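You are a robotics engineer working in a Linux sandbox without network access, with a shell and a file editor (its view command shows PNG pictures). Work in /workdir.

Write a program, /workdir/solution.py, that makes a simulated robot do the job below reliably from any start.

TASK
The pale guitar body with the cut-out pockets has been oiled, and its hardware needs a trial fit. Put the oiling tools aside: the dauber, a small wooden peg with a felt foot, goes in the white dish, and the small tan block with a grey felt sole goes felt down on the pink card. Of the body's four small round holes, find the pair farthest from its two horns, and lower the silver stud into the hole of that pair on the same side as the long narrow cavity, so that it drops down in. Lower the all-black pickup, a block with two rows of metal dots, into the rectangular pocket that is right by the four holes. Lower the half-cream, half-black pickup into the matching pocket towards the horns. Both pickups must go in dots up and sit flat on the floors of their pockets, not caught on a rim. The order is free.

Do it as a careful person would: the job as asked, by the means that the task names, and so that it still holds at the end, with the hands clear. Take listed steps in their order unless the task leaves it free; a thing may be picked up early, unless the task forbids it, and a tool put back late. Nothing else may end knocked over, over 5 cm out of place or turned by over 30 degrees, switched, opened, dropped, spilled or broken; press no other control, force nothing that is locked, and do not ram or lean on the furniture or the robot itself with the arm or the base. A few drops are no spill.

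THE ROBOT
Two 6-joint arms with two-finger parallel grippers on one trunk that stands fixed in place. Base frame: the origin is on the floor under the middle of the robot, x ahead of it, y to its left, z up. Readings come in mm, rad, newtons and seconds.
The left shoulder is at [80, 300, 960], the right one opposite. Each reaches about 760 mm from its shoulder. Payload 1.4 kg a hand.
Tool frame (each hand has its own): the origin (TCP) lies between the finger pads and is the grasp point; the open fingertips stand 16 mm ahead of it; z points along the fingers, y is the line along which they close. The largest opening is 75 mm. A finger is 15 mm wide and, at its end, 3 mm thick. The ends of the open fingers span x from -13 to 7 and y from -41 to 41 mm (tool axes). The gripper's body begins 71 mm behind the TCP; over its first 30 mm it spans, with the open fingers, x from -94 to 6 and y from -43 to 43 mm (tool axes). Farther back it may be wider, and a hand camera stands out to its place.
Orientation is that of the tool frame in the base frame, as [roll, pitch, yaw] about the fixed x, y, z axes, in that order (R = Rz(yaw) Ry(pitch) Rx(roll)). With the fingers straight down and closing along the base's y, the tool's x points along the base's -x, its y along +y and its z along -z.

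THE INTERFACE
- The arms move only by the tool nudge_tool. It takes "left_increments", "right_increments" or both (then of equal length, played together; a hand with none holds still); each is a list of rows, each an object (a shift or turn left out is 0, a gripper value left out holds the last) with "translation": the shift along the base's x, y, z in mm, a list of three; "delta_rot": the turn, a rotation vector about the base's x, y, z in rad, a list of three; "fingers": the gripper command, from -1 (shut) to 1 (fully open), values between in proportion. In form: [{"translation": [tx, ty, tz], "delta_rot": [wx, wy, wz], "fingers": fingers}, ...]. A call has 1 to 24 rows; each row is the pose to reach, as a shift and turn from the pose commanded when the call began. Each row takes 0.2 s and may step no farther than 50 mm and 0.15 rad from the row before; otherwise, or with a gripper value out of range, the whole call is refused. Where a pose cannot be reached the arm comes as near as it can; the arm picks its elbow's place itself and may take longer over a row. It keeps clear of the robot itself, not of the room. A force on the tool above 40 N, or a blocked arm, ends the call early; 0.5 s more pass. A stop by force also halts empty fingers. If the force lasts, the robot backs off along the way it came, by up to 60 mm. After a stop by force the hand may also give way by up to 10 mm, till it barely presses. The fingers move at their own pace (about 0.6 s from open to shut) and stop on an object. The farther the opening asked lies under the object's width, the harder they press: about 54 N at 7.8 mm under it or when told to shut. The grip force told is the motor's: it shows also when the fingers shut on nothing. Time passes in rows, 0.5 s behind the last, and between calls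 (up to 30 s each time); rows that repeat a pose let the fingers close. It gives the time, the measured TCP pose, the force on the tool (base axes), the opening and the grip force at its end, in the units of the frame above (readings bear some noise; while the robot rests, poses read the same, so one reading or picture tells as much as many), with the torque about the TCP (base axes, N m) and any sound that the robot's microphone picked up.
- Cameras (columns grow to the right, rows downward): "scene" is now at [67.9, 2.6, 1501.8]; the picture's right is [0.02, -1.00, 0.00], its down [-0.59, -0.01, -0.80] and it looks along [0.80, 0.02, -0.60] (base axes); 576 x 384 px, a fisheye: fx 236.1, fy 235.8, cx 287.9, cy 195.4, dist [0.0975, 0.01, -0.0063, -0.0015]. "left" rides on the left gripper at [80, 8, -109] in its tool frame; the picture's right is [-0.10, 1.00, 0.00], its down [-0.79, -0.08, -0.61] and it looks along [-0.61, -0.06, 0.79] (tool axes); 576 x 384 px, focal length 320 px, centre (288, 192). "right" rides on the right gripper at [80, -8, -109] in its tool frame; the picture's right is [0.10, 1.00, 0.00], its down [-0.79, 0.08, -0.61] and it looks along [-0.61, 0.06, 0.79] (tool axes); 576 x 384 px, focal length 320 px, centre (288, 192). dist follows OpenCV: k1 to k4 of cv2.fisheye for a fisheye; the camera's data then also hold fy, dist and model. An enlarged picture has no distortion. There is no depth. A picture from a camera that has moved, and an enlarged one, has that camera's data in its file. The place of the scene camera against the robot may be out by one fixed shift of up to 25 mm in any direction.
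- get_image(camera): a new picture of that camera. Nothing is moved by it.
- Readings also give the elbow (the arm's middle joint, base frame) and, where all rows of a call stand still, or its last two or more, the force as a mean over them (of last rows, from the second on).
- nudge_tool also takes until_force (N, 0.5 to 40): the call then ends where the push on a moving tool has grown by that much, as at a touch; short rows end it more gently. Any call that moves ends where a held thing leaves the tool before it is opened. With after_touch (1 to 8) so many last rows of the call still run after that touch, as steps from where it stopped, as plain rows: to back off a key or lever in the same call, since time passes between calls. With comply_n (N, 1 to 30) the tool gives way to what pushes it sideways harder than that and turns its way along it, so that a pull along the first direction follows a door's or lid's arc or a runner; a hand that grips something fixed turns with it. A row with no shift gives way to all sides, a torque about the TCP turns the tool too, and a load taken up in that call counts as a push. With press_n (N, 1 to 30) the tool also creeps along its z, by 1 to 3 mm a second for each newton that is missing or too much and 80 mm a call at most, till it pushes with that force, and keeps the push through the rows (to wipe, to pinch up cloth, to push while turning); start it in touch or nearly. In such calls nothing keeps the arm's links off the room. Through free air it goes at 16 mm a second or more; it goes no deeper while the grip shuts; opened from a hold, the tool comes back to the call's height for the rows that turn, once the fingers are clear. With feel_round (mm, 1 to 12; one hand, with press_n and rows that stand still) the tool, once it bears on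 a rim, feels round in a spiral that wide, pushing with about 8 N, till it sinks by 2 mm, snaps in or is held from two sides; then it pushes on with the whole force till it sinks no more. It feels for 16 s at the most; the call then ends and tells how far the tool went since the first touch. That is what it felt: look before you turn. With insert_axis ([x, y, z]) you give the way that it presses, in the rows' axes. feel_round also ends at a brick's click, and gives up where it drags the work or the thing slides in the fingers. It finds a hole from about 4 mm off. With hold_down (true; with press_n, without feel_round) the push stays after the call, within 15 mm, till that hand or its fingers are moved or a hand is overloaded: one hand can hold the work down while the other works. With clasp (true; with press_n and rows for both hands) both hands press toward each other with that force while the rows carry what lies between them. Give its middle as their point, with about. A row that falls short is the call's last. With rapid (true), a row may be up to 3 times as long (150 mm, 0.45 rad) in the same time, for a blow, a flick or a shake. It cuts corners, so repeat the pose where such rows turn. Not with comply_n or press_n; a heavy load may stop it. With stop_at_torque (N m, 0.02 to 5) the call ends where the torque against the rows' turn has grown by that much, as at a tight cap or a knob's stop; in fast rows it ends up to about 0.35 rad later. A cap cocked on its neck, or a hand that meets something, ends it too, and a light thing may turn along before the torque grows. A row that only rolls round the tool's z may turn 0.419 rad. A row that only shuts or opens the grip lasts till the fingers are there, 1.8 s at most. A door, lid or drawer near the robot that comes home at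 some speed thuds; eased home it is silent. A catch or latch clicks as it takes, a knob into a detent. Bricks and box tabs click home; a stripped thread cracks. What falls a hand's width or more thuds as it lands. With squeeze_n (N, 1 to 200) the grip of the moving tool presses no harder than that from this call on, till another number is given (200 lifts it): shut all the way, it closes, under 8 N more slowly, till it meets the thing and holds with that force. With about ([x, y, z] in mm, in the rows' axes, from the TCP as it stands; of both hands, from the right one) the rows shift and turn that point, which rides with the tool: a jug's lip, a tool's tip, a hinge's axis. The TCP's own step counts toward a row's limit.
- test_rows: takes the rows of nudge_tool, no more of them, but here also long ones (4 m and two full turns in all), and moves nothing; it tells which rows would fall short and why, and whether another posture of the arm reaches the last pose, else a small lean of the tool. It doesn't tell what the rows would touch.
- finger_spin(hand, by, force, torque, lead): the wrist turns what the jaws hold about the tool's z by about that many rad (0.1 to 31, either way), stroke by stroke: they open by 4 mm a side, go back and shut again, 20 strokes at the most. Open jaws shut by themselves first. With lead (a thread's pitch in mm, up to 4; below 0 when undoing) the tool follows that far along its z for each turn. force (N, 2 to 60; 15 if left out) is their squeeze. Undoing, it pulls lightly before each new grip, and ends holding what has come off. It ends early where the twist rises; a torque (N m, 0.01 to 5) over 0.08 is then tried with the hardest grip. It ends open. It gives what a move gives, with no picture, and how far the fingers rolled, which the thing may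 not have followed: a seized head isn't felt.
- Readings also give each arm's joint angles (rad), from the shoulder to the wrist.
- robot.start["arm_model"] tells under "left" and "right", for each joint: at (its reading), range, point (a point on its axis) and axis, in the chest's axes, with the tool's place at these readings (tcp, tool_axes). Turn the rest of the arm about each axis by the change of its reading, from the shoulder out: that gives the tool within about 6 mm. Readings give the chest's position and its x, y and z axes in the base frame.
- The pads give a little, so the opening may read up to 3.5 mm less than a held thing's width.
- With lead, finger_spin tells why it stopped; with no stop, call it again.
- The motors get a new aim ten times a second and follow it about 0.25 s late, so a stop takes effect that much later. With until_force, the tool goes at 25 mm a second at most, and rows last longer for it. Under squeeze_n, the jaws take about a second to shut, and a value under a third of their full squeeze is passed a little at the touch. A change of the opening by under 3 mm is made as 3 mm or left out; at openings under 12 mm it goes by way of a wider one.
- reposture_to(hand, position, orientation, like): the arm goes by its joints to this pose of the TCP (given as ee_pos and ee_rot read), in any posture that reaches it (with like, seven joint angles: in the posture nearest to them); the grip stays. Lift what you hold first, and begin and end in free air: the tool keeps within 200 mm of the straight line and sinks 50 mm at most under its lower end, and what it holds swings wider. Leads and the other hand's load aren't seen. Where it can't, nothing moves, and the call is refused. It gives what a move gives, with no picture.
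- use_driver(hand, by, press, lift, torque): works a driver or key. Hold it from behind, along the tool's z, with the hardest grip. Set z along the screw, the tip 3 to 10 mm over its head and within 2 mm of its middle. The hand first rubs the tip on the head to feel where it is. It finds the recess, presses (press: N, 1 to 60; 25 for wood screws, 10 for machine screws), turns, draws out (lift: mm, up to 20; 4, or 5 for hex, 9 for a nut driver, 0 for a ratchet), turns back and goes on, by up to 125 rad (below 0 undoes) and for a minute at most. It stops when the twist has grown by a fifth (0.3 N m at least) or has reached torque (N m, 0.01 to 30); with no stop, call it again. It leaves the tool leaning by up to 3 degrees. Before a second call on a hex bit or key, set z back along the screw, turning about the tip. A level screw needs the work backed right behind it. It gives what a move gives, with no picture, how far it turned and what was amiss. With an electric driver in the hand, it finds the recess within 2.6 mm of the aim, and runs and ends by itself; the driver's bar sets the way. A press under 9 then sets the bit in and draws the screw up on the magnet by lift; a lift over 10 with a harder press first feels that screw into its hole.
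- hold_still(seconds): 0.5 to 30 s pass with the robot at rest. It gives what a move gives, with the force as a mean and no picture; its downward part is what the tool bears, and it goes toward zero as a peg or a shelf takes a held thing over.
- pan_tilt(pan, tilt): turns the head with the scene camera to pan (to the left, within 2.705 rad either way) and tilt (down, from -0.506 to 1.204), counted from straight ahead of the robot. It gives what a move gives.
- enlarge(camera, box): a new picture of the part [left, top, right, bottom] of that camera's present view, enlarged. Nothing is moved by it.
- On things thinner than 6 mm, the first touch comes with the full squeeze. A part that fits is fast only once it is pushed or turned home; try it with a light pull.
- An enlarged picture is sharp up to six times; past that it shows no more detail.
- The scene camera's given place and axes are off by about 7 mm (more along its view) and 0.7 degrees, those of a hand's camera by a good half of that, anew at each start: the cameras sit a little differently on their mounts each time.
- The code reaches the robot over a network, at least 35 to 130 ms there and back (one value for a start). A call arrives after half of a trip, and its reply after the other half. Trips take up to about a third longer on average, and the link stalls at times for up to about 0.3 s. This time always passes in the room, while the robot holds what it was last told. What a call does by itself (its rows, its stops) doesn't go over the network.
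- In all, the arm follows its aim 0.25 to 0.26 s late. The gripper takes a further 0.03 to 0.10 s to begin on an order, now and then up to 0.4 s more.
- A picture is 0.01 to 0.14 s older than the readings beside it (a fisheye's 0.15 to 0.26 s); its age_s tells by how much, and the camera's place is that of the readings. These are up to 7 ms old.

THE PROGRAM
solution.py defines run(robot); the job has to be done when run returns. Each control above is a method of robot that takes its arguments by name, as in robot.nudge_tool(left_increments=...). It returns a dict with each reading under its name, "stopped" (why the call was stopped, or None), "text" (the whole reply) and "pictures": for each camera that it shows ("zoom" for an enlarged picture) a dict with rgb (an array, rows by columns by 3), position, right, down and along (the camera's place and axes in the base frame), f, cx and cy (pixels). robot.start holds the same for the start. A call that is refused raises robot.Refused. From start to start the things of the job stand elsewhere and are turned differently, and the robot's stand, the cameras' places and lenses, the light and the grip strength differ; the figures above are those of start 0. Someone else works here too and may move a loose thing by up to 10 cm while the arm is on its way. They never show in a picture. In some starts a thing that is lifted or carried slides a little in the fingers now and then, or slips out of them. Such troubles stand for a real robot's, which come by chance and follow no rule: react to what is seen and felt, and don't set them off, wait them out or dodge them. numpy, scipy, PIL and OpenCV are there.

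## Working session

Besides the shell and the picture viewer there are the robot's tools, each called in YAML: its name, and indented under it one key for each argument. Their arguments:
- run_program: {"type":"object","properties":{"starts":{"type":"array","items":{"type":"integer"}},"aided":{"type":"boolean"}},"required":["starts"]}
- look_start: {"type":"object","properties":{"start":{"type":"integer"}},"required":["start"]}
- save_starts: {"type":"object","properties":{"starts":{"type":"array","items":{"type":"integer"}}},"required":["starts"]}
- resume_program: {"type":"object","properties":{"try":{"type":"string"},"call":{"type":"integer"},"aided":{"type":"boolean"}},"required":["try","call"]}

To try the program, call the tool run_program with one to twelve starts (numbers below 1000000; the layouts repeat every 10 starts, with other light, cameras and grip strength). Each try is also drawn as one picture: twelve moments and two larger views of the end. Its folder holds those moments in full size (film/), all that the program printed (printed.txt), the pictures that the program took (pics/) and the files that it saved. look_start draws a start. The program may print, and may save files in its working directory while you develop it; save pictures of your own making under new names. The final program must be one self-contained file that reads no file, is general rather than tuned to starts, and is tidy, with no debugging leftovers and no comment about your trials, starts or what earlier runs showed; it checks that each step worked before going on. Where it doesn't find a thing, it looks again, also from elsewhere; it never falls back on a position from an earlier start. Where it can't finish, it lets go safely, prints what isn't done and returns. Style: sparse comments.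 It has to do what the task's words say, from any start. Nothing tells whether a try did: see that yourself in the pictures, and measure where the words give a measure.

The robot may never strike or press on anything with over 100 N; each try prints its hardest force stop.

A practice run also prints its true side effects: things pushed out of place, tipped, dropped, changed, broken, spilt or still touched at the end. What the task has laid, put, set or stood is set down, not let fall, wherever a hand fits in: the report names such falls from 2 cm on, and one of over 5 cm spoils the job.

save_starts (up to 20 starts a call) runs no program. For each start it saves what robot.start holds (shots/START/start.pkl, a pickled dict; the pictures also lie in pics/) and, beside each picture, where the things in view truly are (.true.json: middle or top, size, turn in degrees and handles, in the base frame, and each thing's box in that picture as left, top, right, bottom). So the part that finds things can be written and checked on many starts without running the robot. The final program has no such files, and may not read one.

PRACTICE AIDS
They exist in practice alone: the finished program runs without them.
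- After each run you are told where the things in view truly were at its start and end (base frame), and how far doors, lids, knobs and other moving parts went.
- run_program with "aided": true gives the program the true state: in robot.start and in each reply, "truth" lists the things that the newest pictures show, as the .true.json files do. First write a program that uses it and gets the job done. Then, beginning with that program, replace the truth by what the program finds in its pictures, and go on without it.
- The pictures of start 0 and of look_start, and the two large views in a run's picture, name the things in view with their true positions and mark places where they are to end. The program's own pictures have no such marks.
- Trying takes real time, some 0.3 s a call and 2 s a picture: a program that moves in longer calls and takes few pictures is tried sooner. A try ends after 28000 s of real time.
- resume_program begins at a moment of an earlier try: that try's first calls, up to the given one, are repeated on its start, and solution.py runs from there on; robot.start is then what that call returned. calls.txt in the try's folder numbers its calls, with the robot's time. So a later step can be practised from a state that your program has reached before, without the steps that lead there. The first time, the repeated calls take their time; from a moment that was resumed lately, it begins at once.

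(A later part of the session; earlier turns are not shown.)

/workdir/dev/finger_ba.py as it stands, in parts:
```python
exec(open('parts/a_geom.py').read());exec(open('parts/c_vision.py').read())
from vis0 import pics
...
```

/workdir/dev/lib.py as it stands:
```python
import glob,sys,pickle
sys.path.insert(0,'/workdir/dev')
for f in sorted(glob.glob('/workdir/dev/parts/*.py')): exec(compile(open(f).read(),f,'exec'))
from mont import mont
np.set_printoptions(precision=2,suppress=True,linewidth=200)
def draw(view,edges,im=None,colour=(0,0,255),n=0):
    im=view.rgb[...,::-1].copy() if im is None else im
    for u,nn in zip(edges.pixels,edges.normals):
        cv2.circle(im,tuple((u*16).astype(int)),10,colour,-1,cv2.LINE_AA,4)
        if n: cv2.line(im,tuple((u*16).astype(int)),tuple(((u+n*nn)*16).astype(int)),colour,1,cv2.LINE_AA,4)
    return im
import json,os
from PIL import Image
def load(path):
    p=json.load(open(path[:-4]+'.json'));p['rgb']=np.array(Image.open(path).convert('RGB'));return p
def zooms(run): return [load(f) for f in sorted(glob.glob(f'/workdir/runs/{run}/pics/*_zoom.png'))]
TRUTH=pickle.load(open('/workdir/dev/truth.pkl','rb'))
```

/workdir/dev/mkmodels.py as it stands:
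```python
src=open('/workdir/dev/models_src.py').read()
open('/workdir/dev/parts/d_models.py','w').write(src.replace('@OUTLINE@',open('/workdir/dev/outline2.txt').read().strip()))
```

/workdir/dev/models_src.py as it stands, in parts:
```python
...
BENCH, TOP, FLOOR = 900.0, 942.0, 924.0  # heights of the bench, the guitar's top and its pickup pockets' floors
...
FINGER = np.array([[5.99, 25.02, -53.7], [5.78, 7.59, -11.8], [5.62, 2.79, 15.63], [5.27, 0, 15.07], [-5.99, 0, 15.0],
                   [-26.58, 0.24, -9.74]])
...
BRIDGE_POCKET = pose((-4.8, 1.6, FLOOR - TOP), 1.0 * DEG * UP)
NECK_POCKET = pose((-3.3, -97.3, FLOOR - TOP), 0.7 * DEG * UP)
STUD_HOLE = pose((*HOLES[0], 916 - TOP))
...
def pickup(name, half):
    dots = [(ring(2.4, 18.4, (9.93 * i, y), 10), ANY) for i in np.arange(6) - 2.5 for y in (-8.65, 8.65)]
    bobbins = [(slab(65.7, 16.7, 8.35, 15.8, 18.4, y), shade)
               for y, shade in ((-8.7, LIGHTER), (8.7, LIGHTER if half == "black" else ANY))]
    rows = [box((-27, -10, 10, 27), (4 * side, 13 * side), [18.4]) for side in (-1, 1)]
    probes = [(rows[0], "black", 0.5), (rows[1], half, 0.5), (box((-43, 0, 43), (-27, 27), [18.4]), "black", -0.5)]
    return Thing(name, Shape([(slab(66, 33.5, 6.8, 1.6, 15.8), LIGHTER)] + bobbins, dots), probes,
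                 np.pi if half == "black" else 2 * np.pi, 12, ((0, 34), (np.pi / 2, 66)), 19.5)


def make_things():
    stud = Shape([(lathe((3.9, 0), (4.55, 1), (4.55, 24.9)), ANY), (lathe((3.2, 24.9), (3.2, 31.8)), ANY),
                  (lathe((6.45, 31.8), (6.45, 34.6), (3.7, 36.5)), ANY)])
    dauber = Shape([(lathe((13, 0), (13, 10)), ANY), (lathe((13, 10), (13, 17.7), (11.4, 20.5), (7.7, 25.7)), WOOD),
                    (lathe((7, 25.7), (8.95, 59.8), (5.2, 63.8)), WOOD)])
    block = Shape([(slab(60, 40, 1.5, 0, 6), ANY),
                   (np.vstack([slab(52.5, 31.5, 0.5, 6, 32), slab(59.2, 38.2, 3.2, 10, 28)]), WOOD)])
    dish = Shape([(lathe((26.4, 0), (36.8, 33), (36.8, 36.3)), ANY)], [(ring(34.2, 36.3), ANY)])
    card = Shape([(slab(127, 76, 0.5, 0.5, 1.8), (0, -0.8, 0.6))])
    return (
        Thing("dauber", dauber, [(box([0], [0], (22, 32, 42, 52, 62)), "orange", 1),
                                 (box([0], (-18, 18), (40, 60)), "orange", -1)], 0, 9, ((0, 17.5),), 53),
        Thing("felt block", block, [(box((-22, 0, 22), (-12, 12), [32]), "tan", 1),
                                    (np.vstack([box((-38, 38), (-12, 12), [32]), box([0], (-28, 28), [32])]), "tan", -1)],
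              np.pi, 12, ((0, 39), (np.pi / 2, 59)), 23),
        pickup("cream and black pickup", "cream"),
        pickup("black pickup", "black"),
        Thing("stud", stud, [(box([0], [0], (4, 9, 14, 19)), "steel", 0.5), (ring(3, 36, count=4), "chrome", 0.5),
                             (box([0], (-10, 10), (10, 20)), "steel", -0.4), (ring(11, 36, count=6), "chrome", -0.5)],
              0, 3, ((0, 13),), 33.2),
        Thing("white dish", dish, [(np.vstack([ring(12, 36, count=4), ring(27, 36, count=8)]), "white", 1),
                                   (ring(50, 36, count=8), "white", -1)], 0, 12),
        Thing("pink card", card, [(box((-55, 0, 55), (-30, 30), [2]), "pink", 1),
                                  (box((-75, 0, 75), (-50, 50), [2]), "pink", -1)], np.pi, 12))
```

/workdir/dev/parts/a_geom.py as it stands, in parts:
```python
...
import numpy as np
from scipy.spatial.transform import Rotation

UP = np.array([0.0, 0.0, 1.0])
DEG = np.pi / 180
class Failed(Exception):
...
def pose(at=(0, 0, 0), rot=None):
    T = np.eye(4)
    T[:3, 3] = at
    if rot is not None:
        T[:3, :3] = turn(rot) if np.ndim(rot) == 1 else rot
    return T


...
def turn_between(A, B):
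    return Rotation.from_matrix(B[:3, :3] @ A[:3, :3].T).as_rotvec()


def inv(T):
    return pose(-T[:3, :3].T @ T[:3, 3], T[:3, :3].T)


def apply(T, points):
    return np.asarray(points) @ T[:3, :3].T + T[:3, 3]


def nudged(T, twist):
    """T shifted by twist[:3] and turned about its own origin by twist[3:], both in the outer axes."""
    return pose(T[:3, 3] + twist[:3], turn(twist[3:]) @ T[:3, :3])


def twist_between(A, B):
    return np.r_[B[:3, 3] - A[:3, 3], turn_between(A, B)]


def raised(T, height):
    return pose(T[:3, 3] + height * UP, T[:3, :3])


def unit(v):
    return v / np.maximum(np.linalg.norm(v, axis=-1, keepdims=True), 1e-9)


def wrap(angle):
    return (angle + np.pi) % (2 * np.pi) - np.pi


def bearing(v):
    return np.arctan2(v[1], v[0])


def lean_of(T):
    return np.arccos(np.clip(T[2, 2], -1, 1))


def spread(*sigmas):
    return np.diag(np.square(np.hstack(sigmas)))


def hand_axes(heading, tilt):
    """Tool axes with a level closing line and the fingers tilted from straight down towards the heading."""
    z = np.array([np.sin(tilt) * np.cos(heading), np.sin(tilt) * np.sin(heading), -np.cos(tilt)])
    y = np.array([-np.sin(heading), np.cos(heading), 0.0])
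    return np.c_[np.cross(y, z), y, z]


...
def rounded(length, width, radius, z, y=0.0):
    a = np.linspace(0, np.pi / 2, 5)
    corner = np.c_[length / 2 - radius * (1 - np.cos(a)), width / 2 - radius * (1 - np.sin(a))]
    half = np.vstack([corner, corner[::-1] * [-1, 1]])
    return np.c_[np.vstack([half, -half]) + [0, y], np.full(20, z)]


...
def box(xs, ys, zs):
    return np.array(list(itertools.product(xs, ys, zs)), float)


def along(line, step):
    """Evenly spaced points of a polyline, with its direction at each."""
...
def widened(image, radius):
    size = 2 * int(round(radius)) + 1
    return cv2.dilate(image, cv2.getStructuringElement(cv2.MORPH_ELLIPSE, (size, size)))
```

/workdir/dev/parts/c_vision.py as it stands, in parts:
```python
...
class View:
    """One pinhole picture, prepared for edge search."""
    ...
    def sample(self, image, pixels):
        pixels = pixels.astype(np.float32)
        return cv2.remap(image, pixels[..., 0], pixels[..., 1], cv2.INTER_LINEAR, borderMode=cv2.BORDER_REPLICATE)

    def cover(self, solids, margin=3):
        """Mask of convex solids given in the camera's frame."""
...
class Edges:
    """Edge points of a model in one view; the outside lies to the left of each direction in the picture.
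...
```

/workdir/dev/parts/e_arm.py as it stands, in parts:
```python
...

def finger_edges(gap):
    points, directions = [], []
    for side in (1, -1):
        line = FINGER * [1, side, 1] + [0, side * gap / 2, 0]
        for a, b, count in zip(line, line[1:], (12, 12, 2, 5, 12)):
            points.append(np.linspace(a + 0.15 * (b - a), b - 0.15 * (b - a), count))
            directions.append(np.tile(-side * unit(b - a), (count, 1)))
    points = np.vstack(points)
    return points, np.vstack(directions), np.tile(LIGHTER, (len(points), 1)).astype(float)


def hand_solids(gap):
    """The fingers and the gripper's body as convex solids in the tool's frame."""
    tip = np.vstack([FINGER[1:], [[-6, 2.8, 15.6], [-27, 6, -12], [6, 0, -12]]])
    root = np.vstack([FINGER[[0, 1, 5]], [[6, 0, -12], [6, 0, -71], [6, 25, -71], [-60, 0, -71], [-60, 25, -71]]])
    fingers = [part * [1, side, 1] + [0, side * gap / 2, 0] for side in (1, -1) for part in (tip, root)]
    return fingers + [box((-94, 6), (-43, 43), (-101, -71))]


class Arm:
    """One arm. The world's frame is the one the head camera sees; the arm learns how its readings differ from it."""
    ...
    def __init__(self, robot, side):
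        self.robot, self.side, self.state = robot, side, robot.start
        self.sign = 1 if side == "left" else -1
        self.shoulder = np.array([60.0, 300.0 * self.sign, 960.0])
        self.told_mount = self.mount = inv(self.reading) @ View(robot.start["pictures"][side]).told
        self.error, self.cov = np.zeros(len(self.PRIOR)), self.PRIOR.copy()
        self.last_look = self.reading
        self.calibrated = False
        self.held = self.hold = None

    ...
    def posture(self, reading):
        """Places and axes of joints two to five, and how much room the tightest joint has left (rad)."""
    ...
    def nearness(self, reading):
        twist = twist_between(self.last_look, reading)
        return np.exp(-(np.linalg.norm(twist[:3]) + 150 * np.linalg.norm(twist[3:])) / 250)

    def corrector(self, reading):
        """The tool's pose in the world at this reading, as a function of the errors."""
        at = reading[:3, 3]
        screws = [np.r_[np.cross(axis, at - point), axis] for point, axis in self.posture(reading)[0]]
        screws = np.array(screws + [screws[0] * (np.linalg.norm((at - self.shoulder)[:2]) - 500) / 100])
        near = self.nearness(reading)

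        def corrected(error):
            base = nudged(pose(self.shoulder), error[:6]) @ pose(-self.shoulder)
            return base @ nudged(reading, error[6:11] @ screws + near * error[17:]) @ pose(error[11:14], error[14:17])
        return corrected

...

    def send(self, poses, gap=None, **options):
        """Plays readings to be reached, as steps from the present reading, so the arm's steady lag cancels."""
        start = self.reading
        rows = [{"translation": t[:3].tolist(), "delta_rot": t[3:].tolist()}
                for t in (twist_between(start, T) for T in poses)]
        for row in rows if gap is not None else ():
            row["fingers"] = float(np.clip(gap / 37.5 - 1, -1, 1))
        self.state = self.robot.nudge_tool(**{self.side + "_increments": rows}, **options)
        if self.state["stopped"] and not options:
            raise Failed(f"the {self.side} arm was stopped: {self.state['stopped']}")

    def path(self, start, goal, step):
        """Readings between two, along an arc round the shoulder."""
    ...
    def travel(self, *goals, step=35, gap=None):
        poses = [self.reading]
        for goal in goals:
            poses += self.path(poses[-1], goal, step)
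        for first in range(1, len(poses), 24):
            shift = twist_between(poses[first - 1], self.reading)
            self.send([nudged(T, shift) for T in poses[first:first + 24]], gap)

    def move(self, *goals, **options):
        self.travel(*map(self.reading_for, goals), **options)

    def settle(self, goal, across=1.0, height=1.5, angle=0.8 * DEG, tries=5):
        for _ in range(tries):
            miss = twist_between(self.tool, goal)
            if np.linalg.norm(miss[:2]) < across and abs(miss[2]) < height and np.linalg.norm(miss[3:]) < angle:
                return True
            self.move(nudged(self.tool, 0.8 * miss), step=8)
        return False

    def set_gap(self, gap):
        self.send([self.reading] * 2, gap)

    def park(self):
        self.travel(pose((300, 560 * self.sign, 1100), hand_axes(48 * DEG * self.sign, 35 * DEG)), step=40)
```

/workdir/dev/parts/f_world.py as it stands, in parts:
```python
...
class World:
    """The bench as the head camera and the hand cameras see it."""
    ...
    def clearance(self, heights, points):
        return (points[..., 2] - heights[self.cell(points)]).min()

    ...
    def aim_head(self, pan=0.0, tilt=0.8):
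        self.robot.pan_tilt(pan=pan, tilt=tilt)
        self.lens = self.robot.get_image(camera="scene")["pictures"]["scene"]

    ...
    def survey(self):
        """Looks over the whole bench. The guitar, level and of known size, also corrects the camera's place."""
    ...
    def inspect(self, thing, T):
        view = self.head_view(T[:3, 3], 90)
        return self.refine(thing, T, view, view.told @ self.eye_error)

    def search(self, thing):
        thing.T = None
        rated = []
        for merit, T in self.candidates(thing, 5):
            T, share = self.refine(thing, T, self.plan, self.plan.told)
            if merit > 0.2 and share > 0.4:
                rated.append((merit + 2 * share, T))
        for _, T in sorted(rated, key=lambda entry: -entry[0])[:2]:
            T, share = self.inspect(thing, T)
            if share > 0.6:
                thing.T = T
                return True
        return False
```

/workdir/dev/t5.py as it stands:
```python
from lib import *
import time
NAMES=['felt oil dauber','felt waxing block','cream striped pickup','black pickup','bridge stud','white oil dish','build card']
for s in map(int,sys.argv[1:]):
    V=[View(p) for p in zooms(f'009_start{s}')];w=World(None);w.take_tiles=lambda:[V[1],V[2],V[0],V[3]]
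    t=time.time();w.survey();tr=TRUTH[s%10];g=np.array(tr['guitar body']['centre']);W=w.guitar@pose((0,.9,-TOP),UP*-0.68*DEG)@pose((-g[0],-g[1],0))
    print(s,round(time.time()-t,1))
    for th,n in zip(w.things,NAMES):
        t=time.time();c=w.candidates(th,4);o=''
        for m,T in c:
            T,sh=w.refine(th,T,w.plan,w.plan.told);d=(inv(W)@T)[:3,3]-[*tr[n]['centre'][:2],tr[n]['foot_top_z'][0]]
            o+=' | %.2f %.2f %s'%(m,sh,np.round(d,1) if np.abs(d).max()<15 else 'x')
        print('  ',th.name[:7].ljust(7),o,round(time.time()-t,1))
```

```bash
cd /workdir/dev; python3 - <<'E'
s=open('models_src.py').read()
s=s.replace('''(box((-43, 0, 43), (-27, 27), [18.4]), "black", -0.5)]''','''(rounded(96, 66, 25, 18.4)[::2], "black", -1.3)]''')
s=s.replace('"orange", -1)], 0, 9,','"orange", -1)], 0, 0,').replace("              0, 3, ((0, 13),), 33.2)","              0, 0, ((0, 13),), 33.2)")
open('models_src.py','w').write(s)
s=open('parts/f_world.py').read()
a=s.index("        for _, T in sorted(rated")
s=s[:a]+'''        best = max((rating for rating, _ in rated), default=0)
        seen = [self.inspect(thing, T) for rating, T in rated if rating > best - 0.3]
        T, share = max(seen, key=lambda entry: entry[1], default=(None, 0))
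        thing.T = T if share > 0.6 else None
        return thing.T is not None

    def locate(self, thing):
        """Finds a thing where it was, else anywhere on the bench, else with the head turned to either side."""
        if thing.T is not None:
            T, share = self.inspect(thing, thing.T)
            if share > 0.7:
                thing.T = T
                return
        for pan in (0.0, 0.25, -0.25):
            if pan:
                self.aim_head(pan)
            self.survey()
            found = self.search(thing)
            if pan:
                self.aim_head()
            if found:
                return
        raise Failed(f"the {thing.name} is not to be seen")

    # ---- hand cameras

    def hand_view(self, arm, points=None):
        """A picture of the hand's camera, enlarged round the points if there are any."""
        if points is None:
            view = View(self.robot.get_image(camera=arm.side)["pictures"][arm.side])
        else:
            pixels = arm.lens.pixels(apply(inv(arm.tool @ arm.mount), points))
            low, high = pixels.min(0), pixels.max(0)
            half = arm.lens.size / 2 * np.clip(((high - low + 36) / arm.lens.size).max(), 0.2, 1)
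            middle = np.clip((low + high) / 2, half, arm.lens.size - half)
            reply = self.robot.enlarge(camera=arm.side, box=[int(v) for v in np.r_[middle - half, middle + half]])
            view = View(reply["pictures"]["zoom"])
        view.hidden = view.cover([apply(inv(arm.mount), solid) for solid in hand_solids(arm.gap)], int(view.f / 120))
        return view

    def sight(self, arm, views, model, T, prior, reach, rolls=(0,)):
        """Fits a model standing near T together with the arm's errors. Returns its pose, or None if it isn't there."""
        reading = views[0].told @ inv(arm.told_mount)
        arm.arrive(reading)
        corrected, n = arm.corrector(reading), len(arm.error)
        starts = [np.r_[np.zeros(14), roll * arm.mount[:3, 2], np.zeros(n - 11)] for roll in rolls]
        reaches = [12, 12, 8] * (len(rolls) > 1) + [8, 8, 6, 4, 4, 3, 2]
        found = max((fit(views, model, lambda x: inv(corrected(arm.error + x[:n]) @ arm.mount) @ nudged(T, x[n:]),
                         block_diag(arm.cov, prior), reaches, (reach, 3), start) for start in starts),
                    key=lambda result: result.hits)
        if found.share < 0.55 or found.hits < 25:
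            return None
        arm.error, arm.cov = arm.error + found.x[:n], found.cov[:n, :n]
        return nudged(T, found.x[n:])

    def sight_guitar(self, arm, views, reach=18, rolls=(0,)):
        prior = spread([0.2] * 3, [0.05 * DEG] * 3)
        return self.sight(arm, views, self.guitar_model, self.guitar, prior, reach, rolls) is not None

    def sight_thing(self, arm, thing, view, reach):
        prior = spread([reach / 2, reach / 2, 0.5], [0.2 * DEG, 0.2 * DEG, 6 * DEG if thing.period else 1e-4])
        distance = np.linalg.norm(thing.T[:3, 3] - (arm.tool @ arm.mount)[:3, 3])
        T = self.sight(arm, [view], self.model(thing, thing.T), thing.T, prior, int(reach * view.f / distance))
        if T is None:
            raise Failed(f"the {thing.name} is not where it was")
        thing.T = pose([*T[:2, 3], thing.T[2, 3]], turn_between(thing.T, T)[2] * UP) @ pose(rot=thing.T[:3, :3])

    def sight_held(self, arm, view):
        """Measures how the thing lies in the fingers: between the pads it can only slide and swing."""
        thing = arm.held
        prior = spread([3, 0.5, 3], np.array([0.7, 4, 0.7]) * DEG)
        pivot = pose(PAD)
        own = inv(pivot) @ arm.hold
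        found = fit([view], self.model(thing, arm.tool @ arm.hold), lambda x: inv(arm.mount) @ nudged(pivot, x) @ own,
                    prior, [10, 10, 8, 6, 4, 4, 3, 2], (int(8 * view.f / 140), 3))
        if found.share < 0.5 or found.hits < 25:
            raise Failed(f"the {thing.name} does not lie in the fingers as it should")
        arm.hold = nudged(pivot, found.x) @ own
        thing.T = arm.tool @ arm.hold

    def calibrate(self, arm):
        """Finds the hand's camera against its own fingers, then the arm's errors against the guitar."""
        offset = self.guitar[:3, 3] - arm.shoulder
        at = arm.shoulder + unit(offset * [1, 1, 0]) * min(np.linalg.norm(offset[:2]) - 150, 470)
        for height in (110, 80, 140):
            arm.move(arm.eased(pose([*at[:2], TOP + height], hand_axes(arm.azimuth(at), 25 * DEG))), gap=75)
            view = self.hand_view(arm)
            hidden, view.hidden = view.hidden, np.zeros_like(view.hidden)
            edges = finger_edges(arm.gap)
            found = fit([view], lambda v, T: Edges(v, T, *edges), lambda x: inv(nudged(arm.told_mount, x)),
                        spread([5] * 3, [0.4 * DEG] * 3), [20, 20, 14, 10, 8, 6, 4, 3, 2], (20, 2))
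            if found.share > 0.6:
                arm.mount, view.hidden = nudged(arm.told_mount, found.x), hidden
                if self.sight_guitar(arm, [view], 66, np.arange(-2, 3) * 3 * DEG):
                    arm.calibrated = True
                    return
        raise Failed(f"the {arm.side} hand's camera does not find its bearings")
'''
open('parts/f_world.py','w').write(s)
s=open('parts/a_geom.py').read()
s=s.replace("from scipy.spatial","from scipy.linalg import block_diag\nfrom scipy.spatial")
open('parts/a_geom.py','w').write(s)
s=open('parts/e_arm.py').read()
s=s.replace('''        self.told_mount = self.mount = inv(self.reading) @ View(robot.start["pictures"][side]).told
''','''        self.lens = View(robot.start["pictures"][side])
        self.told_mount = self.mount = inv(self.reading) @ self.lens.told
''')
s=s.replace('''    def corrector(self''','''    def arrive(self, reading):
        """Lets the error that held near the last look fade on the way to this one."""
        fade = np.r_[np.ones(17), np.full(6, min(self.nearness(reading), 0.99))]
        self.error = fade * self.error
        self.cov = np.outer(fade, fade) * self.cov + (1 - fade ** 2) * self.PRIOR
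        self.last_look = reading

    def corrector(self''')
s=s.replace('''    def send(self''','''    def room(self, T):
        base = nudged(pose(self.shoulder), self.error[:6]) @ pose(-self.shoulder)
        return self.posture(inv(base) @ T @ inv(pose(self.error[11:14], self.error[14:17])))[1]

    def eased(self, T):
        """T with the fingers tilted outward as far as it takes to be in reach."""
        azimuth = self.azimuth(T[:3, 3])
        tilts = [nudged(T, np.r_[0, 0, 0, np.sin(azimuth), -np.cos(azimuth), 0] * k * DEG) for k in range(25)]
        return next((tilted for tilted in tilts if self.room(tilted) > 0.2), None) if True else None

    def body(self, gap):
        """Points on the fingers, the gripper and the camera, in the tool's frame."""
        camera = apply(self.mount, box((-13, 0, 13), (-13, 13), (-28, -14, 0)))
        lines = [FINGER * [1, side, 1] + [0, side * gap / 2, 0] for side in (1, -1)]
        lines += [box([6], [side * gap / 2], (15, -71)) for side in (1, -1)]
        return np.vstack([camera, *hand_solids(gap), *(along(line, 5)[0] for line in lines)])

    def send(self''')
s=s.replace("return next((tilted for tilted in tilts if self.room(tilted) > 0.2), None) if True else None","return max(tilts, key=lambda tilted: min(self.room(tilted), 0.2))")
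s=s.replace('''def finger_edges(gap):''','''PAD = np.array([-1.5, 0, 7.0])  # the middle of the pads' ends, where things are taken


def finger_edges(gap):''')
open('parts/e_arm.py','w').write(s)
E
python3 mkmodels.py
cat > parts/g_job.py <<'E'


# ---------------------------------------------------------------- choosing grips

Grip = namedtuple("Grip", "cost arm tool width")
TILTS = np.arange(15, 56, 2.5) * DEG


def opening(width):
    return min(width + 18, 75)


def grips(world, heights, arms, thing, T, opened=opening):
    """The best grip on a thing at T for each arm, pair of faces and tilt of the hand."""
    point = apply(T, thing.grip_height * UP)
    found = {}
    for arm, (angle, width) in itertools.product(arms, thing.grips):
        azimuth, body = arm.azimuth(point), arm.body(opened(width))
        if thing.period:
            headings = bearing(T[:, 0]) + angle + np.array([0, np.pi])
        else:
            headings = azimuth + np.arange(-60, 61, 15) * DEG
        for heading, tilt in itertools.product(headings, TILTS):
            aside = abs(wrap(heading - azimuth))
            if aside > 110 * DEG:
                continue
            tool = pose(point, hand_axes(heading, tilt)) @ pose(-PAD)
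            room = min(arm.room(tool), arm.room(raised(tool, 15)) + 0.05)
            clear = world.clearance(heights, apply(tool, body)) if room > 0.1 else -1
            if clear < 2:
                continue
            cost = 8 * max(0.45 - room, 0) + 0.4 * aside ** 2 + 2 * (tilt - 30 * DEG) ** 2 + 0.3 * max(6 - clear, 0)
            cost += 0.5 * (width > 60)
            key = arm.side, angle, tilt
            if key not in found or cost < found[key].cost:
                found[key] = Grip(cost, arm, tool, width)
    return found


def pairing(picks, places):
    """The cheapest pair of grips that agree in arm, faces and tilt, with its cost."""
    pairs = [(pick.cost + places[key].cost, pick, places[key]) for key, pick in picks.items() if key in places]
    return min(pairs, key=lambda pair: pair[0], default=(np.inf, None, None))


# ---------------------------------------------------------------- the job

class Job:
    def __init__(self, robot):
        self.robot = robot
        self.world = World(robot)
        self.arms = [Arm(robot, side) for side in ("left", "right")]
        self.dauber, self.block, self.cream, self.black, self.stud, self.dish, self.card = self.world.things
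        self.seats = {self.cream: NECK_POCKET, self.black: BRIDGE_POCKET, self.stud: STUD_HOLE}
        self.holders = {self.dauber: self.dish, self.block: self.card}

    def goal(self, thing):
        if thing in self.seats:
            return self.world.guitar @ self.seats[thing]
        holder = self.holders[thing]
        return raised(holder.T, 2 if holder is self.card else 3.5)

    def release_pose(self, thing, goal):
        """Where the thing is let go: the fingers have no room in a pocket or a hole."""
        return raised(goal, {self.stud: 26, self.cream: 12, self.black: 12}.get(thing, 0))

    def relays(self, thing, heights, picks, places):
        """Ways by a bare spot of the bench, where the thing can be taken anew."""
        world = self.world
        tint = world.plan.sample(world.plan.tint, world.plan.pixels(apply(inv(world.plan.told), world.grid)))
        taken = (np.abs(tint) > [0.45, 0.06, 0.08]).any(2) | (heights > BENCH + 1)
        taken = np.where(widened(np.uint8(taken), 4), TOP, 0)
        foot = np.vstack([thing.shape.points * [scale, scale, 0] for scale in (0.5, 1)])
        middle = world.guitar[1, 3]
        options = []
        for y, yaw in itertools.product(middle + np.arange(-120, 121, 30), np.arange(0, np.pi, 30 * DEG)):
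            spots = (pose((x, y, BENCH), yaw * UP) for x in np.arange(560, 380, -5))
            spot = next((T for T in spots if world.clearance(taken, apply(T, foot)) > 0), None)
            if spot is not None:
                between = grips(world, heights, self.arms, thing, spot)
                first, second = pairing(picks, between), pairing(between, places)
                options.append((first[0] + second[0], *first[1:], spot))
        return options

    def choose(self, thing):
        """Grips for taking the thing and for setting it down, and where that is, if not at its goal."""
        world = self.world
        heights = world.heights(2, but=thing)
        picks = grips(world, heights, self.arms, thing, thing.T)
        goal = self.release_pose(thing, self.goal(thing))
        options = []
        for degrees in (0, 15, -15, 30, -30, 45, -45, 60, -60, 75, -75, 90) if thing is self.block else (0,):
            turned = goal @ pose(rot=degrees * DEG * UP)
            places = grips(world, heights - 4 * (thing in self.seats), self.arms, thing, turned, lambda width: width + 8)
            cost, pick, place = pairing(picks, places)
            options.append((cost + abs(degrees) / 60, pick, place, None))
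        if min(option[0] for option in options) > 3.5:
            options += [(cost + 2.5, *rest) for cost, *rest in self.relays(thing, heights, picks, places)]
        cost, pick, place, spot = min(options, key=lambda option: option[0])
        if pick is None or cost == np.inf:
            raise Failed(f"no arm can bring the {thing.name} to its place")
        return pick, place, spot

    def cross(self, arm, goal, gap=None):
        """Takes the hand to a pose, just high enough above all that is known to stand on the way."""
        world = self.world
        heights = world.heights(12, but=arm.held)
        points = arm.body(max(arm.gap, gap or 0))
        if arm.held:
            points = np.vstack([points, apply(arm.hold, arm.held.shape.points)])
        start = arm.tool
        for level in min(start[2, 3], goal[2, 3]) + np.arange(0, 200, 8):
            ends = [arm.eased(raised(T, max(level - T[2, 3], 0))) for T in (start, goal)]
            way = [ends[0], *arm.path(*ends, 10)]
            if min(world.clearance(heights, apply(T, points)) for T in way) > 14:
                break
        if level > start[2, 3] + 3:
            arm.move(ends[0], step=20)
            arm.settle(ends[0], 8, 5, 3 * DEG, 2)
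        arm.move(ends[1], gap=gap)
        if level > goal[2, 3] + 3:
            arm.move(arm.eased(goal), step=20)

    def take(self, thing, grip):
        world, arm = self.world, grip.arm
        relative = inv(thing.T) @ grip.tool
        back = -grip.tool[:3, 2] * [1, 1, 0]

        def approach(height):
            tool = thing.T @ relative
            return arm.eased(pose(tool[:3, 3] + height * (UP + 0.6 * back), tool[:3, :3]))
        self.cross(arm, approach(55), opening(grip.width))
        view = world.hand_view(arm)
        world.sight_guitar(arm, [view])
        world.sight_thing(arm, thing, world.hand_view(arm, apply(thing.T, 1.3 * thing.shape.points)), 12)
        arm.move(approach(22), step=20)
        arm.settle(approach(22), 2, 3, tries=3)
        world.sight_thing(arm, thing, world.hand_view(arm, apply(thing.T, thing.shape.points)), 5)
        arm.move(approach(3), step=8)
        arm.settle(approach(0), 1.2, 1.2)
        world.sight_thing(arm, thing, world.hand_view(arm, apply(thing.T, thing.shape.points)), 3)
        arm.settle(approach(0), 1.5, 1.5)
        before = inv(arm.tool) @ thing.T
        arm.set_gap(0)
        if not -5 < arm.gap - grip.width < 2.5:
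            raise Failed(f"the fingers did not close on the {thing.name}")
        arm.held, arm.hold = thing, nudged(before, np.r_[0, -apply(before, thing.grip_height * UP)[1], 0, 0, 0, 0])

    def put(self, thing, grip, spot):
        world, arm = self.world, grip.arm
        holder = self.holders.get(thing) if spot is None else None
        first = self.goal(thing) if spot is None else spot
        spin = wrap(bearing((grip.tool @ arm.hold)[:, 0]) - bearing(first[:, 0]))
        if thing.period and holder is None:
            spin = np.round(spin / np.pi) * np.pi

        def seat(height):
            goal = self.goal(thing) if spot is None else spot
            return raised(goal, height) @ pose(rot=spin * UP) @ inv(arm.hold)

        def look(reach):
            views = [world.hand_view(arm), world.hand_view(arm, np.vstack([
                apply(T @ arm.hold, thing.shape.points) for T in (arm.tool, seat(entry - 2))]))]
            world.sight_held(arm, views[1])
            if not world.sight_guitar(arm, views) and spot is None and holder is None:
                raise Failed("the guitar body is not where it was")
            thing.T = arm.tool @ arm.hold
            if holder:
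                world.sight_thing(arm, holder, views[0], reach)
        rim = TOP if spot is None and holder is None else BENCH + 37 if holder is self.dish else first[2, 3]
        entry = rim - first[2, 3]
        self.cross(arm, seat(entry + 18))
        look(15)
        arm.settle(arm.eased(seat(entry + 5)), 1.0, 2.5)
        if spot is None and holder is None:
            look(5)
            arm.settle(seat(entry + 3), 0.7, 2.0)
        heights = world.heights(0, but=thing)
        body = arm.body(grip.width + 8)
        lowest = next(h for h in np.arange(-1.5, 60, 0.5) if world.clearance(heights, apply(seat(h), body)) > 2.5)
        if thing is self.stud and spot is None:
            lowest = max(lowest, 9)
        arm.settle(seat(lowest), 1.5, 1.2, tries=4)
        if (arm.tool @ arm.hold)[2, 3] - first[2, 3] > lowest + 4:
            raise Failed(f"the {thing.name} does not go down")
        arm.set_gap(min(grip.width + 10, 75))
        arm.held = None
        thing.T = seat(0) @ arm.hold

    def withdraw(self, arm):
        tool = arm.tool
        back = -tool[:3, 2] * [1, 1, 0]
        arm.move(*(arm.eased(pose(tool[:3, 3] + h * (UP + 0.6 * back), tool[:3, :3])) for h in (25, 70)), step=15)
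        arm.park()

    def step(self, thing):
        world = self.world
        world.locate(thing)
        if thing in self.holders:
            world.locate(self.holders[thing])
        pick, place, spot = self.choose(thing)
        if not pick.arm.calibrated:
            world.calibrate(pick.arm)
        self.take(thing, pick)
        self.put(thing, place, spot)
        self.withdraw(pick.arm)
        return spot is None

    def work(self):
        world = self.world
        for arm in self.arms:
            arm.travel(pose(arm.reading[:3, 3] + [-15, 0, 110], arm.reading[:3, :3]))
            arm.park()
        world.aim_head()
        world.survey()
        for thing in world.things:
            world.search(thing)
        for arm in self.arms:
            world.calibrate(arm)
            arm.park()
        for thing in (self.dauber, self.block, self.cream, self.black, self.stud):
            while not self.step(thing):
                pass


def run(robot):
    Job(robot).work()
E
cat > tracer.py <<'E'


# ======== development trace (not part of the final program)
import functools, pickle as _pk, time as _time, traceback as _tb
np.set_printoptions(precision=1, suppress=True, linewidth=200)
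_log = open("trace.txt", "w", buffering=1)
_n = [0]
_rec = []
def _say(*a):
    print(*a, file=_log)
_fit = fit
def fit(views, model, place, prior, reaches, shift=None, start=None):
    r = _fit(views, model, place, prior, reaches, shift, start)
    _last[:] = [views, model, place(r.x), r, place(np.zeros(len(r.x)))]
    if _best[0] is None or r.hits > _best[0][3].hits: _best[0] = list(_last)
    return r
_last = []; _best = [None]
def _shot(tag):
    if _best[0] is None: return ""
    views, model, T, r, T0 = _best[0]
    ims = []
    for v in views[:2]:
        im = v.rgb[..., ::-1].copy()
        for TT, c in ((T0, (255, 128, 0)), (T, (0, 0, 255))):
            e = model(v, TT)
            for u in e.pixels[::1 if TT is T else 3]: cv2.circle(im, (int(u[0] * 16), int(u[1] * 16)), 9, c, -1, cv2.LINE_AA, 4)
        ims.append(im)
    _n[0] += 1
    cv2.imwrite("fit_%03d_%s.jpg" % (_n[0], tag), np.hstack(ims), [1, 88])
    d = twist_between(T0, T)
    return "#%d share %.2f hits %d moved(cam) %s %s" % (_n[0], r.share, r.hits, d[:3], d[3:] / DEG)
def _wrap(cls, name, after):
    f = getattr(cls, name)
    @functools.wraps(f)
    def g(self, *a, **k):
        if name.startswith(("sight_", "inspect", "survey")): _best[0] = None
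        out = err = None
        try:
            out = f(self, *a, **k); return out
        except Exception as e:
            err = e; raise
        finally:
            try: after(self, a, k, out, err)
            except Exception: _say("trace error", _tb.format_exc())
    setattr(cls, name, g)
_W = [None]
def _rel(T):
    T = inv(_W[0].guitar) @ T
    return "%s yaw %.1f lean %.1f" % (T[:3, 3], bearing(T[:, 0]) / DEG, lean_of(T) / DEG)
def _tool(arm, T=None):
    T = inv(_W[0].guitar) @ (arm.tool if T is None else T)
    return "%s head %.1f tilt %.1f roll %.1f" % (T[:3, 3], bearing(T[:, 1]) / DEG - 90, np.arccos(-T[2, 2]) / DEG, np.arcsin(T[2, 1]) / DEG)
_wrap(World, "survey", lambda s, a, k, o, e: (_W.__setitem__(0, s), _say("survey", _shot("survey"), s.guitar[:3, 3] if s.guitar is not None else None, e or "")))
_wrap(World, "inspect", lambda s, a, k, o, e: _say("inspect", a[0].name, _shot("inspect"), _rel(o[0]) if o else e))
_wrap(World, "sight_guitar", lambda s, a, k, o, e: (_say("  guitar", o, _shot("guitar"), "tool", _tool(a[0])), _rec.append((a[0].side, o, a[0].last_look, a[0].corrected(a[0].last_look), _best[0][3].hits if _best[0] else 0)), _pk.dump(_rec, open("looks.pkl", "wb"))))
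_wrap(World, "sight_thing", lambda s, a, k, o, e: _say("  thing", a[1].name, _shot("thing"), _rel(a[1].T), e or ""))
_wrap(World, "sight_held", lambda s, a, k, o, e: _say("  held", _shot("held"), _rel(a[0].tool @ a[0].hold), "pad in thing", apply(inv(a[0].hold), PAD), e or ""))
_wrap(World, "calibrate", lambda s, a, k, o, e: _say("calibrated", a[0].side, twist_between(a[0].told_mount, a[0].mount)[:3], a[0].error[:3], a[0].error[11:14], a[0].error[14:17] / DEG, e or ""))
_wrap(Arm, "send", lambda s, a, k, o, e: _say("    send", s.side[0], len(a[0]), "t", s.state["time_s"], "miss", twist_between(a[0][-1], s.reading)[:3], "gap", s.gap, "F", s.state[s.side + "_contact_force"], "room %.2f" % s.posture(s.reading)[1], _tool(s) if _W[0] else "", s.state["stopped"] or "", [l for l in s.state["text"].split("\n") if "sound" in l or "short" in l or "reach" in l] or ""))
_wrap(Job, "choose", lambda s, a, k, o, e: _say("choose", a[0].name, e or (o[0].arm.side, "%.1f %.1f" % (o[0].cost, o[1].cost), _tool(o[0].arm, o[0].tool), _tool(o[0].arm, o[1].tool), o[2] is not None and _rel(o[2]))))
for _name in ("take", "put"):
    _wrap(Job, _name, lambda s, a, k, o, e, _name=_name: (_say(_name, a[0].name, e or "ok"), e and print(_name, a[0].name, e)))
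E
cat > build.sh <<'E'
#!/bin/bash
cd /workdir/dev; python3 mkmodels.py
if [ "$1" = final ]; then cat parts/*.py > ../solution.py; else cat parts/*.py tracer.py > ../solution.py; fi
python3 -m pyflakes ../solution.py 2>/dev/null; python3 -c "import ast;ast.parse(open('../solution.py').read())"
E
chmod +x build.sh; ./build.sh
cat > t6.py <<'E'
from lib import *
import time
for s in map(int,sys.argv[1:]):
    class R: start=pickle.load(open(f'../shots/{s%10}/start.pkl','rb'))
    j=Job(R);w=j.world
    V=[View(p) for p in zooms(f'009_start{s}')];w.take_tiles=lambda:[V[1],V[2],V[0],V[3]];w.head_view=lambda c,r:w.plan
    w.survey();w.eye_error=np.eye(4)
    print(s,[w.search(t) for t in w.things])
    def tool(T):
        T=inv(w.guitar)@T;return "%s head %.0f tilt %.1f"%(T[:3,3].round(),bearing(T[:,1])/DEG-90,np.arccos(-T[2,2])/DEG)
    g=np.array(TRUTH[s%10]['guitar body']['centre'])
    for a in j.arms: a.error[:2]=w.guitar[:2,3]-g[:2]
    for th in (j.dauber,j.block,j.cream,j.black,j.stud):
        for k in range(3):
            t=time.time()
            try: pick,place,spot=j.choose(th)
            except Failed as e: print(e);break
            print('  ',th.name[:6].ljust(6),pick.arm.side.ljust(5),pick.width,'%.1f %.1f'%(pick.cost,place.cost),tool(pick.tool),'->',tool(place.tool),'relay' if spot is not None else '',round(time.time()-t,1))
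            th.T=j.goal(th) if spot is None else spot
            if spot is None: break
E
python3 t6.py 20 21 22 23 24 > /tmp/a.txt 2>&1 & python3 t6.py 25 26 27 28 29 > /tmp/b.txt 2>&1; wait; cat /tmp/a.txt /tmp/b.txt
```

```text
20 [True, True, True, True, True, True, True]
   dauber right 17.5 0.2 0.2 [ -13. -107.   26.] head 12 tilt 47.5 -> [  41. -299.   18.] head -7 tilt 47.5  0.2
   felt b left  59 0.1 0.2 [-41. 198.  28.] head -1 tilt 35.0 -> [-127.  504.  -12.] head -19 tilt 35.0  0.4
   cream  right 34 0.1 0.1 [-117. -212.  -18.] head -0 tilt 40.0 -> [ -9. -97.  18.] head 1 tilt 40.0  0.1
   black  left  66 0.7 0.7 [-59. 322. -19.] head 21 tilt 45.0 -> [-149.  -85.  -19.] head -31 tilt 45.0 relay 0.3
   black  right 34 0.5 0.3 [-147.  -93.  -19.] head 59 tilt 50.0 -> [-11.   1.  17.] head 1 tilt 50.0  0.1
   stud   right 13 0.2 0.3 [ -28. -194.   -5.] head 3 tilt 47.5 -> [-52.  82.  37.] head 31 tilt 47.5  0.2
21 [True, True, True, True, True, True, True]
   dauber right 17.5 0.0 0.0 [ -12. -107.   27.] head 15 tilt 30.0 -> [ -77. -361.   20.] head -15 tilt 30.0  0.2
   felt b left  59 0.0 0.1 [-41. 198.  28.] head -1 tilt 30.0 -> [-106.  502.  -12.] head 47 tilt 30.0  0.4
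   cream  right 34 0.0 0.0 [-117. -212.  -17.] head -0 tilt 32.5 -> [ -8. -97.  19.] head 1 tilt 32.5  0.1
   black  left  66 0.9 0.5 [ -0. 380. -17.] head 58 tilt 32.5 -> [-151.  -57.  -17.] head -30 tilt 32.5 relay 0.5
   black  right 34 0.2 0.1 [-149.  -64.  -18.] head 60 tilt 40.0 -> [-10.   2.  18.] head 1 tilt 40.0  0.1
   stud   right 13 0.1 0.1 [ -27. -194.   -4.] head 6 tilt 40.0 -> [-52.  82.  38.] head 35 tilt 40.0  0.2
22 [True, True, True, True, True, True, True]
   dauber right 17.5 0.0 0.0 [ -12. -107.   27.] head 16 tilt 30.0 -> [ -40. -362.   20.] head -13 tilt 30.0  0.3
   felt b left  59 0.0 0.0 [-41. 198.  28.] head -1 tilt 30.0 -> [-26. 491. -12.] head 30 tilt 30.0  0.5
   cream  right 34 0.0 0.0 [-117. -212.  -17.] head -0 tilt 32.5 -> [ -8. -97.  19.] head 1 tilt 32.5  0.1
   black  left  34 1.0 1.2 [-96. 365. -20.] head 41 tilt 55.0 -> [-11.   1.  16.] head 1 tilt 55.0  0.1
   stud   right 13 0.1 0.1 [ -27. -194.   -4.] head 6 tilt 40.0 -> [-52.  82.  38.] head 35 tilt 40.0  0.3
23 [True, True, True, True, True, True, True]
   dauber right 17.5 0.1 0.1 [ -13. -108.   26.] head 18 tilt 42.5 -> [   7. -325.   19.] head -2 tilt 42.5  0.5
   felt b left  59 0.0 0.0 [-41. 198.  28.] head -1 tilt 32.5 -> [-131.  374.  -12.] head 17 tilt 32.5  0.7
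   cream  right 34 0.2 0.2 [-118. -212.  -19.] head -1 tilt 45.0 -> [ -9. -97.  17.] head 1 tilt 45.0  0.1
   black  left  34 1.5 1.5 [-24. 410. -20.] head 5 tilt 55.0 -> [-11.   1.  16.] head 1 tilt 55.0  0.1
   stud   right 13 0.4 0.4 [ -28. -194.   -6.] head 11 tilt 55.0 -> [-52.  82.  36.] head 35 tilt 55.0  0.4
24 [True, True, True, True, True, True, True]
   dauber right 17.5 0.1 0.1 [ -13. -108.   26.] head 18 tilt 42.5 -> [ -31. -392.   19.] head -12 tilt 42.5  0.2
   felt b left  59 0.0 0.6 [-41. 198.  28.] head -1 tilt 32.5 -> [-113.  418.  -12.] head 82 tilt 32.5  0.4
   cream  right 34 0.1 0.2 [-118. -212.  -19.] head -0 tilt 45.0 -> [ -9. -97.  17.] head 1 tilt 45.0  0.1
   black  left  34 1.6 1.3 [-29. 266. -20.] head 4 tilt 55.0 -> [-11.   1.  16.] head 1 tilt 55.0  0.1
   stud   right 13 0.4 0.4 [ -28. -194.   -6.] head 9 tilt 55.0 -> [-52.  82.  36.] head 36 tilt 55.0  0.2
25 [True, True, True, True, True, True, True]
   dauber right 17.5 0.0 0.0 [ -12. -107.   27.] head 14 tilt 35.0 -> [  12. -374.   19.] head -14 tilt 35.0  0.2
   felt b left  59 0.0 0.6 [-40. 198.  28.] head -1 tilt 30.0 -> [-125.  482.  -12.] head 86 tilt 30.0  0.4
   cream  right 34 0.0 0.0 [-117. -212.  -17.] head -0 tilt 32.5 -> [ -8. -97.  19.] head 1 tilt 32.5  0.1
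   black  left  34 1.0 1.2 [-102.  369.  -20.] head 37 tilt 55.0 -> [-11.   1.  16.] head 1 tilt 55.0  0.1
   stud   right 13 0.1 0.1 [ -27. -194.   -4.] head 5 tilt 40.0 -> [-52.  82.  38.] head 34 tilt 40.0  0.2
26 [True, True, True, True, True, True, True]
   dauber right 17.5 0.1 0.1 [ -13. -107.   26.] head 10 tilt 40.0 -> [   8. -276.   19.] head -8 tilt 40.0  0.2
   felt b left  59 0.1 0.1 [-42. 197.  27.] head -1 tilt 40.0 -> [ 14. 456. -13.] head -2 tilt 40.0  0.4
   cream  right 34 0.0 0.0 [-117. -212.  -18.] head -0 tilt 37.5 -> [ -9. -97.  18.] head 1 tilt 37.5  0.1
   black  left  66 0.8 0.8 [ 64. 338. -19.] head -20 tilt 50.0 -> [-152.  -56.  -19.] head -30 tilt 50.0 relay 0.4
   black  right 34 0.3 0.2 [-149.  -65.  -19.] head 60 tilt 45.0 -> [-11.   1.  17.] head 1 tilt 45.0  0.1
   stud   right 13 0.1 0.1 [ -28. -194.   -5.] head 1 tilt 45.0 -> [-52.  83.  37.] head 29 tilt 45.0  0.2
27 [True, True, True, True, True, True, True]
   dauber right 17.5 0.0 0.0 [ -12. -107.   27.] head 15 tilt 30.0 -> [ -81. -337.   20.] head -13 tilt 30.0  0.5
   felt b left  59 0.0 0.2 [-40. 198.  28.] head -1 tilt 30.0 -> [-85. 509. -12.] head -24 tilt 30.0  0.9
no arm can bring the cream and black pickup to its place
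   black  left  34 1.0 0.9 [ 40. 298. -20.] head 12 tilt 55.0 -> [-11.   1.  16.] head 1 tilt 55.0  0.1
   stud   right 13 0.1 0.1 [ -27. -194.   -4.] head 5 tilt 40.0 -> [-52.  82.  38.] head 35 tilt 40.0  0.5
28 [True, True, True, True, True, True, True]
   dauber right 17.5 0.0 0.0 [ -12. -108.   27.] head 19 tilt 35.0 -> [   4. -442.   19.] head -17 tilt 35.0  0.2
   felt b left  59 0.0 0.0 [-40. 198.  28.] head -1 tilt 30.0 -> [-123.  312.  -12.] head -15 tilt 30.0  0.5
   cream  right 34 0.0 0.1 [-117. -212.  -18.] head -0 tilt 35.0 -> [ -9. -97.  18.] head 1 tilt 35.0  0.1
   black  left  34 0.7 0.4 [ -9. 363. -19.] head -60 tilt 50.0 -> [-11.   1.  17.] head 1 tilt 50.0  0.1
   stud   right 13 0.2 0.2 [ -28. -194.   -5.] head 10 tilt 47.5 -> [-52.  82.  37.] head 38 tilt 47.5  0.3
29 [True, True, True, True, True, True, True]
   dauber right 17.5 0.0 0.0 [ -12. -107.   27.] head 14 tilt 30.0 -> [ -31. -313.   20.] head -9 tilt 30.0  0.3
   felt b left  59 0.0 0.6 [-40. 198.  28.] head -1 tilt 30.0 -> [-119.  547.  -12.] head -44 tilt 30.0  0.6
   cream  right 34 0.0 0.0 [-117. -212.  -17.] head -0 tilt 32.5 -> [ -8. -97.  19.] head 1 tilt 32.5  0.1
   black  left  34 0.9 2.2 [-98. 351. -19.] head -70 tilt 52.5 -> [-11.   1.  17.] head 1 tilt 52.5  0.1
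   stud   right 13 0.1 0.1 [ -27. -194.   -4.] head 4 tilt 40.0 -> [-52.  82.  38.] head 34 tilt 40.0  0.3
```

```bash
cd /workdir/dev; python3 t5.py 27 29
```

```text
27 2.6
   dauber   | 0.94 0.91 [-1. -0.  0.] | 0.86 0.29 x | 0.70 0.69 [ 2.1 -0.9 -0. ] | 0.34 0.33 x 0.4
   felt bl  | 0.94 0.80 [ 0.9  0.2 -0. ] | 0.59 0.18 x | 0.59 0.41 x | 0.57 0.62 x 0.5
   cream a  | 0.85 0.85 [-0.2 -0.3  0. ] | 0.64 0.52 x | 0.49 0.47 x | 0.47 0.34 x 1.8
   black p  | 0.83 0.92 [-0.3 -0.4  0. ] | 0.60 0.30 x | 0.60 0.00 x | 0.56 0.49 x 1.3
   stud     | 0.78 0.94 [-0.5 -0.5 -0. ] | 0.48 0.51 x | 0.48 0.42 x | 0.46 0.54 x 0.5
   white d  | 0.92 0.95 [-0.4 -0.5  0. ] | 0.64 0.40 [ 1.9 -5.3 -0. ] | 0.57 0.32 [ 6.2 -2.9 -0. ] | 0.41 0.24 x 0.3
   pink ca  | 0.79 0.99 [ 0.1 -0.1 -0. ] | 0.56 0.51 x | 0.55 0.50 x | 0.55 0.35 x 0.5
29 2.0
   dauber   | 0.93 0.87 [-1.  -0.1  0. ] | 0.85 0.35 x | 0.69 0.67 [ 1.8 -0.9 -0. ] | 0.35 0.34 x 0.3
   felt bl  | 0.95 0.95 [ 1.   0.2 -0. ] | 0.59 0.27 x | 0.57 0.41 x | 0.55 0.55 x 0.6
   cream a  | 0.82 0.85 [-0.1 -0.4  0. ] | 0.60 0.53 x | 0.47 0.29 [ -1.  -13.9  -0. ] | 0.44 0.46 x 1.5
   black p  | 0.74 0.86 [ 0.1 -0.4  0. ] | 0.61 0.19 x | 0.61 0.13 x | 0.55 0.21 x 1.1
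   stud     | 0.76 0.97 [-0.5 -0.5  0. ] | 0.49 0.56 x | 0.45 0.39 x | 0.45 0.00 x 0.5
   white d  | 0.92 0.95 [-0.5 -0.5  0. ] | 0.51 0.34 [-8.9  7.   0. ] | 0.51 0.32 [ 4.4 -7.2 -0. ] | 0.50 0.16 [10.7  6.7 -0. ] 0.3
   pink ca  | 0.87 0.99 [ 0.2 -0.1 -0. ] | 0.60 0.42 x | 0.59 0.46 x | 0.59 0.56 [11.9 12.2  0. ] 0.5
```

run_program:
  starts: [21]

```text
start 21: the program crashed; ended at 77 s after 61 calls; force stops 0; side effects: none; picture: runs/010_start21/film.png
truly, at the start (base frame, mm): lower tailpiece hole top [522.0, 28.0, 916.0], turned -15.0 degrees; felt oil dauber middle [564.0, -163.0, 943.0], turned -90.0 degrees; felt waxing block middle [530.0, 140.0, 958.0], turned -90.0 degrees; build card middle [460.0, 447.0, 901.0], turned 138.0 degrees; black pickup middle [567.0, 328.0, 910.0], turned -121.0 degrees; bridge pickup pocket top [563.0, -55.0, 924.0], turned -90.0 degrees; cream striped pickup middle [460.0, -270.0, 910.0], turned -90.0 degrees; neck pickup pocket top [564.0, -153.0, 924.0], turned -90.0 degrees; tool drawer middle [600.0, 370.0, 740.0], slid to 0.0 (shut 0.0, open 360.0); hardware drawer middle [600.0, -410.0, 740.0], slid to 0.0 (shut 0.0, open 360.0); guitar body middle [569.0, -56.0, 921.0], turned -90.0 degrees; drilled stud holder middle [705.0, -400.0, 911.0], turned -108.0 degrees; clamp drawer middle [600.0, -20.0, 740.0], slid to 0.0 (shut 0.0, open 360.0)
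truly, at the end (base frame, mm): lower tailpiece hole top [522.0, 28.0, 916.0], turned -15.0 degrees; felt oil dauber middle [504.0, -419.0, 936.0], turned -120.0 degrees; white oil dish middle [501.0, -419.0, 918.0], turned 48.0 degrees; felt waxing block middle [530.0, 140.0, 958.0], turned -90.0 degrees; build card middle [460.0, 447.0, 901.0], turned 138.0 degrees; black pickup middle [567.0, 328.0, 910.0], turned -121.0 degrees; bridge pickup pocket top [563.0, -55.0, 924.0], turned -90.0 degrees; cream striped pickup middle [460.0, -270.0, 910.0], turned -90.0 degrees; neck pickup pocket top [564.0, -153.0, 924.0], turned -90.0 degrees; guitar body middle [569.0, -56.0, 921.0], turned -90.0 degrees; wood paring middle [745.0, 294.0, 901.0], turned -20.0 degrees; clamp drawer middle [600.0, -20.0, 740.0], slid to 0.0 (shut 0.0, open 360.0); wood paring middle [835.0, 139.0, 901.0], turned -40.0 degrees; tool drawer middle [600.0, 370.0, 740.0], slid to 0.0 (shut 0.0, open 360.0); wax tin lid middle [792.0, -92.0, 920.0], turned -62.0 degrees; paste wax tin middle [792.0, -92.0, 911.0], turned -62.0 degrees
truly, parts that move: tool drawer slides from 0 (shut) to 360 (open) mm: 0 at the start, 0 to 0 on the way, 0 at the end; hardware drawer slides from 0 (shut) to 360 (open) mm: 0 at the start, 0 to 0 on the way, 0 at the end; clamp drawer slides from 0 (shut) to 360 (open) mm: 0 at the start, 0 to 0 on the way, 0 at the end; maple board middle fret slides from 0 (shut) to 2 (open) mm: 0 at the start, 0 to 0 on the way, 0 at the end; rosewood board middle fret slides from 0 (shut) to 2 (open) mm: 0 at the start, 0 to 0 on the way, 0 at the end
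take felt block the felt block is not where it was
Traceback (most recent call last):
  File "solution.py", line 1104, in run
    Job(robot).work()
    ~~~~~~~~~~~~~~~^^
  File "solution.py", line 1099, in work
    while not self.step(thing):
              ~~~~~~~~~^^^^^^^
  File "solution.py", line 1081, in step
    self.take(thing, pick)
    ~~~~~~~~~^^^^^^^^^^^^^
  File "solution.py", line 1143, in g
    out = f(self, *a, **k); return out
  File "solution.py", line 1018, in take
    world.sight_thing(arm, thing, world.hand_view(arm, apply(thing.T, thing.shape.points)), 3)
    ~~~~~~~~~~~~~~~~~^^^^^^^^^^^^^^^^^^^^^^^^^^^^^^^^^^^^^^^^^^^^^^^^^^^^^^^^^^^^^^^^^^^^^^^^^
  File "solution.py", line 1143, in g
    out = f(self, *a, **k); return out
  File "solution.py", line 845, in sight_thing
    raise Failed(f"the {thing.name} is not where it was")
<run_path>.Failed: the felt block is not where it was
```

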